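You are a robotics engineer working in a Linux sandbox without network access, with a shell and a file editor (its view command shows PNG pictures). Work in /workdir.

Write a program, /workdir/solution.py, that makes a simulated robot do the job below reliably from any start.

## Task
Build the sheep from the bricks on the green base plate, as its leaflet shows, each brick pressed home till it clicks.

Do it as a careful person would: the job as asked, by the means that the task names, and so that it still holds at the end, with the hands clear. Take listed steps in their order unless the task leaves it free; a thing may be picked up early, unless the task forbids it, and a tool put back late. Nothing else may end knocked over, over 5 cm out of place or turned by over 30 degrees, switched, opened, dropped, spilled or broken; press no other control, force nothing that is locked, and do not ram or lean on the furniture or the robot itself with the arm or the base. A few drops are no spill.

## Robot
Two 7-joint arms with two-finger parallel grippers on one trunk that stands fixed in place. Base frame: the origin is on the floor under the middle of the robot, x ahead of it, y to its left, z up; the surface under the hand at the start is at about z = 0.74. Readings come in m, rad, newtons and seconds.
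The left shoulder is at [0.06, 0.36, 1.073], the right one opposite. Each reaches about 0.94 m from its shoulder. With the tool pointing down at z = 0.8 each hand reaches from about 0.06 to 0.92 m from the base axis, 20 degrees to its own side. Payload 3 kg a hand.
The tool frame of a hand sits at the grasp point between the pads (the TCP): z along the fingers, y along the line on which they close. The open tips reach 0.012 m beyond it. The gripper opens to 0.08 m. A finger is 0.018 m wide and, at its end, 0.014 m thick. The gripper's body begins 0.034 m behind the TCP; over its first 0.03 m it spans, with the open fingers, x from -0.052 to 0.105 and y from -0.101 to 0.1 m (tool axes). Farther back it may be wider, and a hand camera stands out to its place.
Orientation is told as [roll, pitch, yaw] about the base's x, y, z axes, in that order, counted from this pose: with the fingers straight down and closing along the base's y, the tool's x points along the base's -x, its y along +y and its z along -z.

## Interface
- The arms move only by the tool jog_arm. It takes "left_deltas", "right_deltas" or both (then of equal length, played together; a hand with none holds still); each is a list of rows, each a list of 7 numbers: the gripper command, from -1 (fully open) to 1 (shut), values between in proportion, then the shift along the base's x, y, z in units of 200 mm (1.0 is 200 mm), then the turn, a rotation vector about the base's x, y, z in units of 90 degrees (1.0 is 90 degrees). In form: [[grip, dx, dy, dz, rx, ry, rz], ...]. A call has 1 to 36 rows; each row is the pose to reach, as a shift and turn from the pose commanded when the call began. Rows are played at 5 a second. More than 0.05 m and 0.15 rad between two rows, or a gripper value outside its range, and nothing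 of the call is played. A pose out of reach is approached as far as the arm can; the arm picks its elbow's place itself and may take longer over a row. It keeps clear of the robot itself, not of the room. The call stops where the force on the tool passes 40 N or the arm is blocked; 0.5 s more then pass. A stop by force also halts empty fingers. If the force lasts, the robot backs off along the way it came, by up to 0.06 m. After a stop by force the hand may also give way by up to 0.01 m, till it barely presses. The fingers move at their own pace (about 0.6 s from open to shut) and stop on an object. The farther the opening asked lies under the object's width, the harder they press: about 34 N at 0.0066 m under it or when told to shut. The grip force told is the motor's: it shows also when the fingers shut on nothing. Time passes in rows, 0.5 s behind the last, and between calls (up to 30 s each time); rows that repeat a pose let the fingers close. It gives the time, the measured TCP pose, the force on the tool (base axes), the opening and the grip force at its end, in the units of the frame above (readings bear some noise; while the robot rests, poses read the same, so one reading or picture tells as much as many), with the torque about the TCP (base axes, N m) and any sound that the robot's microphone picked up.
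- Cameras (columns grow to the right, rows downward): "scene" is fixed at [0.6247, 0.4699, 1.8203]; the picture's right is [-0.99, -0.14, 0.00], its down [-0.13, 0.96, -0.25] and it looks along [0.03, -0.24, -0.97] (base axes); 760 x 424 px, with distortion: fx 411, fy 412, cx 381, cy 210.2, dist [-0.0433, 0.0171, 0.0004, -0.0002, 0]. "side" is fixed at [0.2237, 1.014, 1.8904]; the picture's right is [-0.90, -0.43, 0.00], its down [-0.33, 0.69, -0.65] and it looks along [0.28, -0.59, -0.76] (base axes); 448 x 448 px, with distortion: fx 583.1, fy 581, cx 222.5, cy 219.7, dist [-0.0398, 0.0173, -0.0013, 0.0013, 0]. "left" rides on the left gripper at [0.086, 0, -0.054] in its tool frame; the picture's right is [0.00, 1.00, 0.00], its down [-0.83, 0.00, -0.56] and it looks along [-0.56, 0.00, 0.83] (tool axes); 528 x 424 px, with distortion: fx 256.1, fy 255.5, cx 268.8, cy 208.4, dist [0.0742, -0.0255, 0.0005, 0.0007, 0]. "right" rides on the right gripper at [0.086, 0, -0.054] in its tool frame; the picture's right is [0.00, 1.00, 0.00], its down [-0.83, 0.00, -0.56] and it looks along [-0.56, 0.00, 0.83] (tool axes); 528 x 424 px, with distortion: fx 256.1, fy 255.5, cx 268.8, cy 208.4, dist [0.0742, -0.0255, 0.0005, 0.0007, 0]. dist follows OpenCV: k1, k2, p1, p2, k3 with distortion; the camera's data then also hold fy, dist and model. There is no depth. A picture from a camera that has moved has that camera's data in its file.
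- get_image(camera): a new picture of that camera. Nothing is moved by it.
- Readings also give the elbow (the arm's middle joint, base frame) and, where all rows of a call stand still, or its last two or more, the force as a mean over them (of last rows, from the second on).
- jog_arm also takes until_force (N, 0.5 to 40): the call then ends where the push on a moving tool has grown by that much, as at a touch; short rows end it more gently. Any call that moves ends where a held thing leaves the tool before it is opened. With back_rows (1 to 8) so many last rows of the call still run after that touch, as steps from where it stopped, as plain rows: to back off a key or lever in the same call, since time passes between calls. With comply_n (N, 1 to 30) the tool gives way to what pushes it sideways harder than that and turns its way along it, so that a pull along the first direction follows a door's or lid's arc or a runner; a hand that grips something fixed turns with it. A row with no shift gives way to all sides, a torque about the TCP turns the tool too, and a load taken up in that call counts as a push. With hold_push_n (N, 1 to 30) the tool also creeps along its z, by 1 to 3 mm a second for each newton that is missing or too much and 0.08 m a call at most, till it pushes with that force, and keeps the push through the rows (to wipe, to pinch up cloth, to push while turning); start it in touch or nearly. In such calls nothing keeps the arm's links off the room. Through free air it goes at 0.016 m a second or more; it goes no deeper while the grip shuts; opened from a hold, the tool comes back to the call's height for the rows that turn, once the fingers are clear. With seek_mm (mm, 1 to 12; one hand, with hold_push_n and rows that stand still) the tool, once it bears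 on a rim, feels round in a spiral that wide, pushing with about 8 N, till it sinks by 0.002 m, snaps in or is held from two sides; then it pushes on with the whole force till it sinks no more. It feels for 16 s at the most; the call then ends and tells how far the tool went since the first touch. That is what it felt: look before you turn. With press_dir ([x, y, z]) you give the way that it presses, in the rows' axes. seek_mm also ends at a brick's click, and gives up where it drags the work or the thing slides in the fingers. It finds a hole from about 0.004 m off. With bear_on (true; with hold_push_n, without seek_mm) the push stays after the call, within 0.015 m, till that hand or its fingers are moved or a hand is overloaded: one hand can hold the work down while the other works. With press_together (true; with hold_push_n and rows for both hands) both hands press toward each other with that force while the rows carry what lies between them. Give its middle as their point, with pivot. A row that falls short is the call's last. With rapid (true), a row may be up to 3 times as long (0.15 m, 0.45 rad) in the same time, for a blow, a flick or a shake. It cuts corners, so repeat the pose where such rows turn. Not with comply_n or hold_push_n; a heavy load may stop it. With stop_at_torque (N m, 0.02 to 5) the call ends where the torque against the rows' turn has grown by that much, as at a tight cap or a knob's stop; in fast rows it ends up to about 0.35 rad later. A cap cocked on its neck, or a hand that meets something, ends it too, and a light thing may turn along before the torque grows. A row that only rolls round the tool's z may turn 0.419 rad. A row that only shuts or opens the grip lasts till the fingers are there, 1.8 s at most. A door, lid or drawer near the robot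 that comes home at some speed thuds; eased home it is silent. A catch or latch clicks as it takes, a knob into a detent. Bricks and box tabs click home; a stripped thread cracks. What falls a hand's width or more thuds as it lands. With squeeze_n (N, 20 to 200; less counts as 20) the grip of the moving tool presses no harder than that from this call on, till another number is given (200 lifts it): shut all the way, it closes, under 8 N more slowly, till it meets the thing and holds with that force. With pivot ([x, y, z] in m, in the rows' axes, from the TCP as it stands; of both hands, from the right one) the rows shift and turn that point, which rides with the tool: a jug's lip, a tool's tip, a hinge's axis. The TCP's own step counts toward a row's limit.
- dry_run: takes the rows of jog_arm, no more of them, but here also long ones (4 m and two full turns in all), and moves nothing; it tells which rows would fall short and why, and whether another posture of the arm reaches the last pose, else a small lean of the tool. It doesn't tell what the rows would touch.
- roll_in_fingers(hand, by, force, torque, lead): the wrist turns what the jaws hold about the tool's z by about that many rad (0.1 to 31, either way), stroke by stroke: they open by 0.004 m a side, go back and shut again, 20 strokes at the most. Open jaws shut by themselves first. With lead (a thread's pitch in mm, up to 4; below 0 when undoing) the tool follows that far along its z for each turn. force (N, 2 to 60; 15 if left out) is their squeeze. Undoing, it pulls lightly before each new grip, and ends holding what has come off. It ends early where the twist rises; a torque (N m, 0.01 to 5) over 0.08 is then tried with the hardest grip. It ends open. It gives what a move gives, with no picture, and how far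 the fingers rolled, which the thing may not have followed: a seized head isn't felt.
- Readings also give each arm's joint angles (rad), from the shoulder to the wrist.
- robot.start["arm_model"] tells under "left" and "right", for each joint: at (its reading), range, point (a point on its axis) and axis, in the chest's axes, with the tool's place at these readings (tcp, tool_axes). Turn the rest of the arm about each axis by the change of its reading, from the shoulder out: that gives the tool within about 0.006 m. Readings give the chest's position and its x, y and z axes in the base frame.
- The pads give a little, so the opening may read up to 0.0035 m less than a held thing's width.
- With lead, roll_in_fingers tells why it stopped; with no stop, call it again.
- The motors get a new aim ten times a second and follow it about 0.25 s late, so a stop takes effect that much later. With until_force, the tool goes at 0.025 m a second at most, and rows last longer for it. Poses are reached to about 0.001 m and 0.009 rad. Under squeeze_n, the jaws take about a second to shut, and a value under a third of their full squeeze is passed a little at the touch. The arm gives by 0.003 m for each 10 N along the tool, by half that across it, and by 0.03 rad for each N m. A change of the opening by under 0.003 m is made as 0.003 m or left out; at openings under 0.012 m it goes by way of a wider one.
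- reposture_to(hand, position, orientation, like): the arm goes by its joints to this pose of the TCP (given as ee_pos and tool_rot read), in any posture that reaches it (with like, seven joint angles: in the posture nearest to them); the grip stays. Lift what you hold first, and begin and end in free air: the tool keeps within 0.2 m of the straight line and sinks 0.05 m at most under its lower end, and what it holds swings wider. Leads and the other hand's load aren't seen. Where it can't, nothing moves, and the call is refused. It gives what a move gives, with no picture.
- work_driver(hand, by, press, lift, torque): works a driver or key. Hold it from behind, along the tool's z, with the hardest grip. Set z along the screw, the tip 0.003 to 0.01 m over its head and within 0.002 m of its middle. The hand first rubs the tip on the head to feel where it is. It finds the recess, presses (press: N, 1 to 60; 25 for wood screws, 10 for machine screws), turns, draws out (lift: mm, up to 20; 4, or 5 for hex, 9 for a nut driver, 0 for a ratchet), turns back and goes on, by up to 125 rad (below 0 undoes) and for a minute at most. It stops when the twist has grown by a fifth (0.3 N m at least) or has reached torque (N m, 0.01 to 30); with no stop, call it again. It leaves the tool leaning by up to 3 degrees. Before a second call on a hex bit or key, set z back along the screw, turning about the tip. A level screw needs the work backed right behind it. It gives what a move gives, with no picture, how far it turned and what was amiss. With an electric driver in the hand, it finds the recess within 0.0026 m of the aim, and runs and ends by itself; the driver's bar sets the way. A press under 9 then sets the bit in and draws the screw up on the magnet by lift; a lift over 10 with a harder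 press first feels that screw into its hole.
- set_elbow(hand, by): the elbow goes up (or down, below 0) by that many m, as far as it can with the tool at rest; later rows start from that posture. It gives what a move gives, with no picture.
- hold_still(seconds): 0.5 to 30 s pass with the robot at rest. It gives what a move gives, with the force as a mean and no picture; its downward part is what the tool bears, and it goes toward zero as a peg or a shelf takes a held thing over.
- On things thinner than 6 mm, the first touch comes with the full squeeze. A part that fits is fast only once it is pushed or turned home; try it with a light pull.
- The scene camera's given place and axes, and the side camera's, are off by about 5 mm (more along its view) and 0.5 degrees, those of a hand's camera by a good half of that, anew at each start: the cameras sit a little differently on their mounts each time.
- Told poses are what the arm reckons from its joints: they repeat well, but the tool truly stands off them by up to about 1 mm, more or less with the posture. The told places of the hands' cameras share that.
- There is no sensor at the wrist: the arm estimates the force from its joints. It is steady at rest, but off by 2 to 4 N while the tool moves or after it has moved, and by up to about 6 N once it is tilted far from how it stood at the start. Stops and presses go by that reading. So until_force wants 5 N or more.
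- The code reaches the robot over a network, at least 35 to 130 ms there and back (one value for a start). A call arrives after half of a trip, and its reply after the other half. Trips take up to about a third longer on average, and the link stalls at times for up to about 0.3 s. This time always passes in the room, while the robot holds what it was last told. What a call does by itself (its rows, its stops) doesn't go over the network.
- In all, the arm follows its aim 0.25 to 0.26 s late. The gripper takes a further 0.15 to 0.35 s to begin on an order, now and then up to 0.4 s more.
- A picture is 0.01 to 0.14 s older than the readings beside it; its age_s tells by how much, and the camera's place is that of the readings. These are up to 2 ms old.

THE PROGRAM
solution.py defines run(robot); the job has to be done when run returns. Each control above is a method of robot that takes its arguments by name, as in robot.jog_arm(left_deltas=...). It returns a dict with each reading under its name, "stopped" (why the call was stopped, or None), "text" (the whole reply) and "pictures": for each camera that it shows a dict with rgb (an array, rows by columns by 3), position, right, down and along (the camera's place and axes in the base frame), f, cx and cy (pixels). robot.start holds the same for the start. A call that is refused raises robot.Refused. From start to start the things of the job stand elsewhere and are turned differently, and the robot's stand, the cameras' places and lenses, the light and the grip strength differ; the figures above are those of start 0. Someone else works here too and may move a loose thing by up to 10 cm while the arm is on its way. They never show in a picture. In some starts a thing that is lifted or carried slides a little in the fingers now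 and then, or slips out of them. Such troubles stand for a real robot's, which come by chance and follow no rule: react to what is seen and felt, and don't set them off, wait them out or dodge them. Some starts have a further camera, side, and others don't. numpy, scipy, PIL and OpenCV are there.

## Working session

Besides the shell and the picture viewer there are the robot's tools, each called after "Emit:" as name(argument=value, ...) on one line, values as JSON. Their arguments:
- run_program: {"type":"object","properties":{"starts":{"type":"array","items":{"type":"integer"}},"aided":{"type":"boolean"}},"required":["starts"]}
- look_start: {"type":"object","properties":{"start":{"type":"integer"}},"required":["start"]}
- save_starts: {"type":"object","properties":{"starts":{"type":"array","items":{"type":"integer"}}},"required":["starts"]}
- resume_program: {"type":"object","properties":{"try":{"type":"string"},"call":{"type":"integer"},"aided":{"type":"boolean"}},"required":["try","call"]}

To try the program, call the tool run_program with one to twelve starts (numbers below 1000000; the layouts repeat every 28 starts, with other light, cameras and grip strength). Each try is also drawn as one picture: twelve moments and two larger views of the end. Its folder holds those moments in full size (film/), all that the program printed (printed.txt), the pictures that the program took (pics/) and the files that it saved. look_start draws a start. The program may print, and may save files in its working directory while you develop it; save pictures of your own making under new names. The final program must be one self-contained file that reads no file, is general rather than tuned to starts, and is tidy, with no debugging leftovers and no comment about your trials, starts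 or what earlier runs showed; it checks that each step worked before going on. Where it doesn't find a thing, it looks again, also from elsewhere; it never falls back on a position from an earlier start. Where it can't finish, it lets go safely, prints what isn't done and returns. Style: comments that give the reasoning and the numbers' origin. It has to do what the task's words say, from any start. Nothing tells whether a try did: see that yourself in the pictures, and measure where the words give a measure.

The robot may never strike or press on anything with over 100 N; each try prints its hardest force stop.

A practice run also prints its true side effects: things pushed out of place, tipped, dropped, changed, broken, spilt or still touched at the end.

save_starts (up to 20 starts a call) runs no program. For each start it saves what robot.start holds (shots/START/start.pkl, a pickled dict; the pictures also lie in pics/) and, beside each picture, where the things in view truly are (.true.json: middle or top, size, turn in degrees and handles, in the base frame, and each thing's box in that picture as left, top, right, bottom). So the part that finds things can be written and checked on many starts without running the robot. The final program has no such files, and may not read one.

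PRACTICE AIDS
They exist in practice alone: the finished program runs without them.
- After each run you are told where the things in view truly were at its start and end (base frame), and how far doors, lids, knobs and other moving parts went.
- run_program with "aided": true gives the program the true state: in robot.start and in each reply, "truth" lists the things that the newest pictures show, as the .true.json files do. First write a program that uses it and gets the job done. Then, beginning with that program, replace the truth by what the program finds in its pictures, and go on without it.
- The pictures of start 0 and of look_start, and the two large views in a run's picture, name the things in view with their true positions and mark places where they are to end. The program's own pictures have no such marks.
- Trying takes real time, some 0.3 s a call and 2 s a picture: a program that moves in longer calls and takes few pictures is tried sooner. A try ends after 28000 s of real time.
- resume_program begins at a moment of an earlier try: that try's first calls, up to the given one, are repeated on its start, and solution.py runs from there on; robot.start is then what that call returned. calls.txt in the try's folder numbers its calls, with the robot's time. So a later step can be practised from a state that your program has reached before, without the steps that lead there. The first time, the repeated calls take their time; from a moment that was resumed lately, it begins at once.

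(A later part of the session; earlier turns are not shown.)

View /workdir/runs/029_start36/film.png

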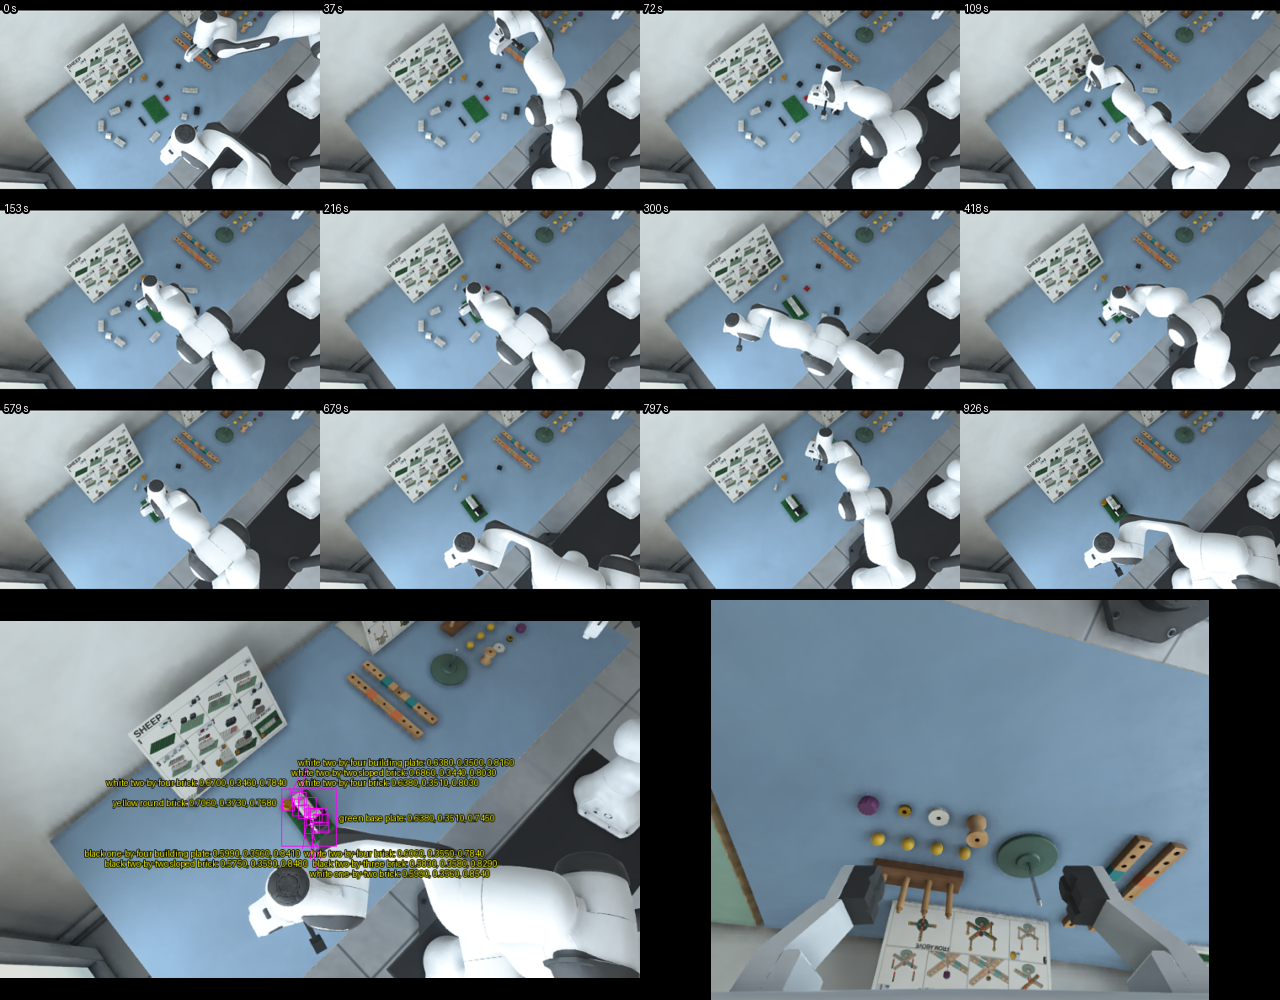

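```bash
cd /workdir && grep -n -B14 -A12 "SNAG" runs/029_start2/log.txt | cut -c1-220; echo ------; grep -n -B8 -A12 "SNAG" runs/029_start76/log.txt | cut -c1-220; echo -----; grep -n -B12 -A10 "caught 0.[5-9]\|caught 1" runs/029_start36/log.txt | cut -c1-220
```

```text
324-[450 v81] held 0.63 slid 0.63 0.1 swivel 0.64 0.00 0.00 0.00 | -0 -30 -0
325-[450 v81] plate 0.42 0.002 0.74 0.0
326-[450 v81] sight -0.33 -0.17 132.90 | -2 0 6 TRUE [ -1.   1. 132.] tilt 0
327-[455 v82] held 0.54 slid 0.54 0.1 swivel 0.55 0.70 0.00 -0.70 | 0 0 0
328-[455 v82] plate 0.4 0.0 0.92 0.0
329-[455 v82] sight 0.25 -2.76 8.70 | -2 0 1 TRUE [ 0. -2.  8.] tilt 0
330-[457 v82] over 0.0,0.0 off [-0.1 -0.1 -0.1  1.   2. ] to home [-0.51 -0.07  5.3   0.87  2.  ] F [ 0.8  2.9 -0.4] o 0.0307 ['click']
331-[458 v82] touch off [ 0.  -0.5  1.8 -1.7 -0. ] to home [-0.02 -0.51  3.8  -1.78 -0.  ] F [-1.6  4.7  5.3] o 0.0307 []
332-[459 v82] press off [ 1.3 -1.   4.5 -1.6  3. ] to home [-0.12 -0.41  3.5  -1.78  3.  ] F [-0.5  4.6  9.3] o 0.0307 []
333-[460 v82] reply None click
334-[460 v82] press off [ 2.6 -1.3  4.7 -1.   5. ] to home [ 0.08 -0.11  0.7  -1.13  5.  ] F [-0.4  2.4  9.6] o 0.0307 ['click']
335-[461 v82] eased off [0.  0.  0.3 0.  0. ] to home [ 0.08 -0.11  0.7  -1.13  5.  ] F [-1.   3.6  0.5] o 0.0307 ['click']
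336-[464 v83] confirm 0.01 TRUE [-1.  1.  0.] tilt 0
337-[464 v83] plate 0.38 0.029 0.7 0.0
338:[464 v83] SNAG the base plate isn't where it was
339-[469 v84] table 0 far 0 doubt 0 plate [0.517 0.296] 
340-[471 v85] table 0 far 0 doubt 0 plate [0.517 0.296] 
341-[474 v85] END 15 real 974 cpu 58
------
271-[368 v66] press off [ 1.4 -0.4  4.   4.   5. ] to home [-0.42 -0.03  0.    3.55  5.  ] F [ 1.1  1.7 10.5] o 0.0631 ['click']
272-[369 v66] eased off [-0.1  0.1  0.3 -0.   0. ] to home [-0.52  0.07  0.    3.53  5.  ] F [0.8 1.1 1.7] o 0.0631 ['click']
273-[372 v67] confirm 0.02 TRUE [ 0.  0. -0.] tilt 0
274-[372 v67] plate 0.5 0.0 0.93 0.0
275-[372 v67] ===== 12 black slope
276-[376 v68] table 3 far 1 doubt 1 plate [0.564 0.22 ] 
277-[382 v69] table 3 far 1 doubt 0 plate [0.564 0.22 ] [(('black', 'slope'), ('black', 'slope'), 0.004, 0.49)]
278-[386 v70] table 3 far 0 doubt 0 plate [0.564 0.22 ] 
279:[386 v70] SNAG the black slope can't be got at
280-[389 v71] table 3 far 0 doubt 0 plate [0.564 0.22 ] 
281-[391 v72] table 3 far 0 doubt 0 plate [0.564 0.22 ] 
282-[391 v72] ===== 12 black slope
283-[391 v72] pick black slope right [ 0.809 -0.134  0.758 -0.339  0.   ] opening 0.039
284-[395 v73] table 3 far 0 doubt 0 plate [0.565 0.222] 
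285-[395 v73] hover 0.76 True
286-[399 v73] shut off [-0.6  0.4  0.1 -3.  -0. ] to home None F [-1.3 -0.5  1.7] o 0.031 []
287-[399 v73] lay down [ 0.699 -0.06   0.759 -0.34   0.   ] 
288-[403 v73] laid off [-0.1  0.2  0.2  0.  -0. ] to home None F [-0.7 -1.2  1.8] o 0.031 []
289-[405 v73] pick black slope left [ 0.7   -0.06   0.759 -0.34  -0.   ] opening 0.039
290-[413 v74] table 3 far 0 doubt 0 plate [0.565 0.222] 
291-[413 v74] hover 0.79 True
-----
161-[235 v45] sight 1.46 -0.33 8.80 | 0 4 -0 TRUE [ 1. -1.  9.] tilt 0
162-[237 v45] over 0.0,0.0 off [ 0.6  0.   0.  -0.  -4. ] to home [ 1.13 -0.05  5.4  -0.02 -4.  ] F [-1.4 -0.5  2.4] o 0.0308 ['click']
163-[238 v45] touch off [ 1.  -0.1  1.3 -0.  -4. ] to home [ 1.04 -0.08  3.3  -0.02 -4.  ] F [-1.8 -1.4  5.8] o 0.0308 []
164-[239 v45] press off [ 2.1  0.1  3.9  0.  -5. ] to home [ 1.14 -0.08  2.9  -0.02 -5.  ] F [-0.6 -1.3 10. ] o 0.0308 []
165-[240 v45] press off [ 2.8  0.2  6.8 -0.  -7. ] to home [ 1.14 -0.08  2.8  -0.02 -7.  ] F [-2.9 -1.2 16.2] o 0.0308 []
166-[241 v45] press off [  3.9   0.3   9.5   0.  -10. ] to home [  1.04  -0.08   2.5   -0.02 -10.  ] F [-1.6 -1.3 21.4] o 0.0308 []
167-[242 v45] press off [  4.7   0.3  10.3   0.  -16. ] to home [  0.94  -0.18   0.3    0.02 -16.  ] F [ 1.8 -0.1 22. ] o 0.0308 []
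168-[243 v45] press off [  5.    0.2  13.1   0.  -14. ] to home [  0.94  -0.18   0.1   -0.02 -14.  ] F [ 0.1 -0.2 27. ] o 0.0308 []
169-[244 v45] press off [ 5.7  0.1 15.9 -0.  -9. ] to home [ 1.04 -0.18 -0.1  -0.03 -9.  ] F [-2.1 -0.4 33.4] o 0.0308 []
170-[245 v45] press off [  6.1   0.1  16.8  -0.  -10. ] to home [  1.04  -0.18  -0.2   -0.04 -10.  ] F [ 1.2 -0.4 34.9] o 0.0308 []
171-[246 v45] eased off [ 0.   0.1  0.4 -0.   1. ] to home [ 1.04 -0.08 -0.1  -0.03 -9.  ] F [-1.7 -1.   5.5] o 0.0308 []
172-[247 v46] plate 0.66 0.0 0.96 0.0
173:[250 v47] caught 0.72 TRUE [-0.  0.  1.] tilt 0
174-[251 v47] touch off [ 0.4 -0.2 -0.4  0.  -3. ] to home [ 0.4 -0.2  1.6 -0.  -3. ] F [-0.8  0.1 -1.2] o 0.0308 []
175-[252 v47] press off [ 1.   0.5  1.   0.  -9. ] to home [-0.1  0.6  0.   0.  -9. ] F [-1.1  0.   3.4] o 0.0308 []
176-[253 v47] press off [ 2.2  0.3  4.   0.  -9. ] to home [-0.1  0.5  0.   0.  -9. ] F [0.3 0.1 9.1] o 0.0308 []
177-[254 v47] press off [ 3.   0.2  7.   0.  -9. ] to home [-0.2  0.5  0.   0.  -9. ] F [ 2.2  0.2 14.4] o 0.0308 []
178-[255 v47] press off [ 3.5  0.1  9.9  0.  -9. ] to home [-0.2  0.5 -0.1  0.  -9. ] F [-0.4  0.3 21. ] o 0.0308 []
179-[256 v47] press off [ 4.6  0.  12.9  0.  -9. ] to home [-0.2  0.5 -0.1  0.  -9. ] F [ 1.3  0.4 26.3] o 0.0308 []
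180-[257 v47] press off [ 5.1 -0.1 15.1  0.  -9. ] to home [-0.2  0.5 -0.1  0.  -9. ] F [-0.6  0.6 30.7] o 0.0308 []
181-[258 v47] press off [ 5.6 -0.3 16.1  0.  -9. ] to home [-0.2   0.5  -0.1  -0.02 -9.  ] F [ 0.9 -0.8 32.1] o 0.0308 []
182-[259 v47] reply None click
183-[259 v47] eased off [1.2 0.3 0.3 0.  0. ] to home [ 1.    0.8  -0.1  -0.02 -9.  ] F [-2.1 -0.6  0.7] o 0.0308 ['click']
```

```bash
cd /workdir && grep -n "reply" runs/029_start36/log.txt | grep -v "None click" | cut -c1-250; grep -n -B16 -A22 "SNAG" runs/029_start36/log.txt | cut -c1-220; grep -n -i "force" runs/029_start36/calls.txt | head
```

```text
147:[215 v41] reply stopped in row 1 (left hand): the force on the tool passed its limit at 40 N (the readings are from after the stop); the commanded pose is now the measured one click
305:[424 v77] reply stopped in row 4 (left hand): the held thing left the tool; the commanded pose is now the measured one None
290-[406 v75] plate 0.49 0.0 0.95 0.0
291-[406 v75] sight 0.02 1.27 8.50 | 2 -2 4 TRUE [0. 2. 8.] tilt 0
292-[407 v75] over 0.8,0.0 off [ 0.5 -0.4 -0.3  4.   2. ] to home [-0.27 -0.26  5.1   3.65  2.  ] F [-0.8  0.6  1.1] o 0.0631 []
293-[408 v75] touch off [ 0.5 -0.3  1.2  4.   2. ] to home [ 0.52 -0.27  3.2   3.65  2.  ] F [-2.4  0.9  4.3] o 0.0631 []
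294-[409 v75] press off [ 1.3 -0.3  2.3  5.   4. ] to home [ 0.12 -0.17  1.3   4.65  4.  ] F [0.2 1.  4.8] o 0.0631 []
295-[410 v75] reply None click
296-[410 v75] press off [ 2.1 -0.4  4.2  4.   4. ] to home [ 0.22 -0.17  0.2   3.65  4.  ] F [-0.1  1.1  8.4] o 0.0631 ['click']
297-[411 v75] eased off [ 0.2  0.   0.4 -0.  -2. ] to home [ 0.42 -0.17  0.3   3.65  2.  ] F [-1.1  0.8  3. ] o 0.0631 ['click']
298-[414 v76] confirm 0.01 TRUE [ 1. -0. -0.] tilt 0
299-[414 v76] plate 0.49 0.0 0.94 0.0
300-[414 v76] ===== 12 black slope
301-[414 v76] pick black slope left [ 0.742  0.033  0.759 -1.047 -0.   ] opening 0.039
302-[418 v77] table 3 far 0 doubt 0 plate [0.64  0.351] 
303-[418 v77] hover 0.86 True
304-[422 v77] shut off [ 0.7 -0.1 -0.4  1.  -2. ] to home None F [-1.5 -0.2  1.9] o 0.031 ['click']
305-[424 v77] reply stopped in row 4 (left hand): the held thing left the tool; the commanded pose is now the measured one None
306:[424 v77] SNAG the black slope has gone astray
307-[427 v78] table 2 far 0 doubt 0 plate [0.64  0.351] 
308-[429 v79] table 2 far 0 doubt 0 plate [0.638 0.352] 
309-[429 v79] strange [[0.582, 0.349, 0.76], [0.711, -0.294, 0.76]] lost at [0.6392 0.0838 0.7931]
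310-[445 v84] votes 0.21 [0.612 0.354 0.815] merit -0.02
311-[445 v84] fallen 0.55 [-0.22]
312-[464 v89] votes 2.51 [ 0.696 -0.374  0.765] merit 0.38
313-[464 v89] fallen 0.17 [0.05]
314-[486 v94] votes 0.75 [0.568 0.362 0.855] merit -0.03
315-[486 v94] fallen 0.27 [-0.09]
316-[490 v95] table 3 far 1 doubt 0 plate [0.638 0.352] 
317-[490 v95] strange [[0.57, 0.354, 0.76], [0.723, 0.041, 0.76]] lost at [0.6392 0.0838 0.7931]
318-[505 v100] votes 4.94 [0.728 0.036 0.745] merit 0.88
319-[505 v100] fallen 0.47 [0.86]
320-[505 v100] found black slope stray False 728.56 35.07 739.06 | -9 12 -1055 TRUE off [ 1. -1. -1.] tilt 0 mine 1
321-[505 v100] ===== 12 black slope
322-[505 v100] pick black slope left [ 0.729  0.035  0.759 -1.055 -0.   ] opening 0.039
323-[509 v101] table 3 far 0 doubt 0 plate [0.638 0.352] 
324-[509 v101] hover 0.83 True
325-[513 v101] shut off [ 0.  -0.1 -0.1 -3.   2. ] to home None F [-3.2  1.4  3.5] o 0.031 ['click']
326-[520 v102] held 0.57 slid 0.57 0.1 swivel 0.57 0.70 0.00 -0.70 | 0 0 0
327-[520 v102] plate 0.44 0.0 0.96 0.0
328-[520 v102] sight 1.20 -0.57 23.80 | -2 1 8 TRUE [ 1. -0. 24.] tilt 0
```

```bash
cd /workdir && sed -n 132,153p runs/029_start36/log.txt | cut -c1-220; cat t_press.py | head -30; grep -h "passed its limit" runs/02[5-9]*/log.txt | cut -c1-120
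```

```text
[194 v39] hover 0.83 True
[198 v39] shut off [ 0.2  0.1  0.4  3.  -2. ] to home None F [-1.7 -0.7  1.7] o 0.0308 ['click']
[203 v40] held 0.48 slid 0.5 0.7 swivel 0.56 1.40 0.00 -2.10 | 0 -60 0
[203 v40] plate 0.67 0.0 0.9 0.0
[203 v40] sight -0.69 0.64 18.10 | -0 3 1 TRUE [-0.  0. 18.] tilt 0
[207 v41] held 0.5 slid 0.51 0.7 swivel 0.53 2.10 0.00 -2.80 | 0 -60 0
[207 v41] plate 0.61 0.0 0.9 0.0
[207 v41] sight -0.13 0.51 9.20 | -2 3 3 TRUE [1. 1. 9.] tilt 0
[208 v41] over 0.0,0.0 off [ 0.6  0.2 -0.2  3.  -3. ] to home [ 0.61  0.25  5.2   2.88 -3.  ] F [-2.3 -0.3  3.8] o 0.0308 ['click']
[209 v41] touch off [ 0.9  0.1  1.8  3.  -3. ] to home [ 0.91  0.15  3.8   2.88 -3.  ] F [-3.5 -0.3  8.6] o 0.0308 []
[210 v41] press off [ 1.7  0.1  4.8  3.  -2. ] to home [ 0.61  0.15  3.8   2.88 -2.  ] F [-2.4  0.3 13.2] o 0.0308 []
[211 v41] press off [ 2.6 -0.1  7.8  4.   2. ] to home [0.61 0.05 3.8  3.87 2.  ] F [-1.1  0.7 18.4] o 0.0308 []
[212 v41] press off [ 3.2 -0.2 10.8  4.   2. ] to home [0.51 0.15 3.8  3.87 2.  ] F [-1.4 -0.3 23.8] o 0.0308 []
[213 v41] press off [ 3.7 -0.2 12.8  4.   2. ] to home [0.61 0.15 3.8  3.87 2.  ] F [-2.2 -0.1 25.9] o 0.0308 []
[214 v41] press off [ 4.1 -0.3 13.7  6.   2. ] to home [0.71 0.15 3.5  5.87 2.  ] F [-2.6 -0.2 27.6] o 0.0308 []
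[215 v41] reply stopped in row 1 (left hand): the force on the tool passed its limit at 40 N (the readings are from after the stop); the commanded pose is now the measured one click
[216 v41] eased off [ 0.1  0.   0.3 -0.   0. ] to home [-0.69  0.35 -0.6   2.87  6.  ] F [-1.6 -0.7  4.6] o 0.0308 ['click']
[219 v42] confirm 0.0 TRUE [1. 1. 0.] tilt 0
[219 v42] plate 0.61 0.001 0.92 0.0
[219 v42] ===== 6 white 2x4 brick
[219 v42] pick white 2x4 brick left [ 0.773  0.657  0.758 -0.69  -0.   ] opening 0.039
[223 v43] table 9 far 0 doubt 0 plate [0.633 0.346] 
import sys,re,glob,numpy as np
rows=[]
for run in sys.argv[1:]:
  for f in sorted(glob.glob(f'runs/{run}_start*/log.txt')):
    name=None;cur=None
    for l in open(f):
        if '=====' in l: name=l.split('=====')[1].strip()
        m=re.search(r'over (-?\d),(-?\d).*to home \[([^\]]*)\]',l)
        if m: cur=dict(f=f[5:-8],name=name,off=(int(m[1]),int(m[2])),over=np.array(m[3].split(),float))
        m=re.search(r'touch .*to home \[([^\]]*)\] F \[([^\]]*)\]',l)
        if m and cur: cur['touch']=np.array(m[1].split(),float); cur['F']=float(m[2].split()[2])
        m=re.search(r'eased .*to home \[([^\]]*)\].*(\[.*\])$',l)
        if m and cur and 'touch' in cur:
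            cur['end']=np.array(m[1].split(),float); cur['ok']='click' in m[2]; rows.append(cur); cur=None
first=[r for r in rows if r['off']==(0,0)]
print(len(rows),len(first),sum(r['ok'] for r in first))
e=np.array([np.hypot(*r['touch'][:2]) for r in first]); o=np.array([np.hypot(*r['over'][:2]) for r in first]); ok=np.array([r['ok'] for r in first])
print('touch err pct',np.percentile(e,[25,50,75,90,100]).round(2),'over',np.percentile(o,[25,50,75,90,100]).round(2))
for lo,hi in((0,.3),(.3,.5),(.5,.7),(.7,.9),(.9,3)):
    s=(e>=lo)&(e<hi); print(lo,hi,s.sum(),ok[s].sum())
for r in rows:
    if (not r['ok'] or r['off']!=(0,0)) and not (r['f']=='016_start3' and r['name'].startswith('0')): print(r['f'],r['name'],r['off'],'over',r['over'][:2],'touch',r['touch'][:4],r['F'],'end',r['end'][2],r['ok'])
print('ok touch h',np.percentile([r['touch'][2] for r in rows if r['ok']],[0,10,50,90,100]),'bad',np.percentile([r['touch'][2] for r in rows if not r['ok']],[0,10,50,90,100]))
print('ok end h',np.percentile([r['end'][2] for r in rows if r['ok']],[0,10,50,90,100]))
import pickle
print('radial/tangential')
for key in('over','touch'):
    E=[]
    for r in first:
        if r['name'].startswith('14'): continue
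[150 v29] reply stopped in row 2 (left hand): the force on the tool passed its limit at 40 N (the readings are from afte
[333 v60] reply stopped in row 2 (left hand): the force on the tool passed its limit at 40 N (the readings are from afte
[210 v45] reply stopped in row 14 (left hand): the force on the tool passed its limit at 40 N (the readings are from aft
[215 v41] reply stopped in row 1 (left hand): the force on the tool passed its limit at 40 N (the readings are from afte
```

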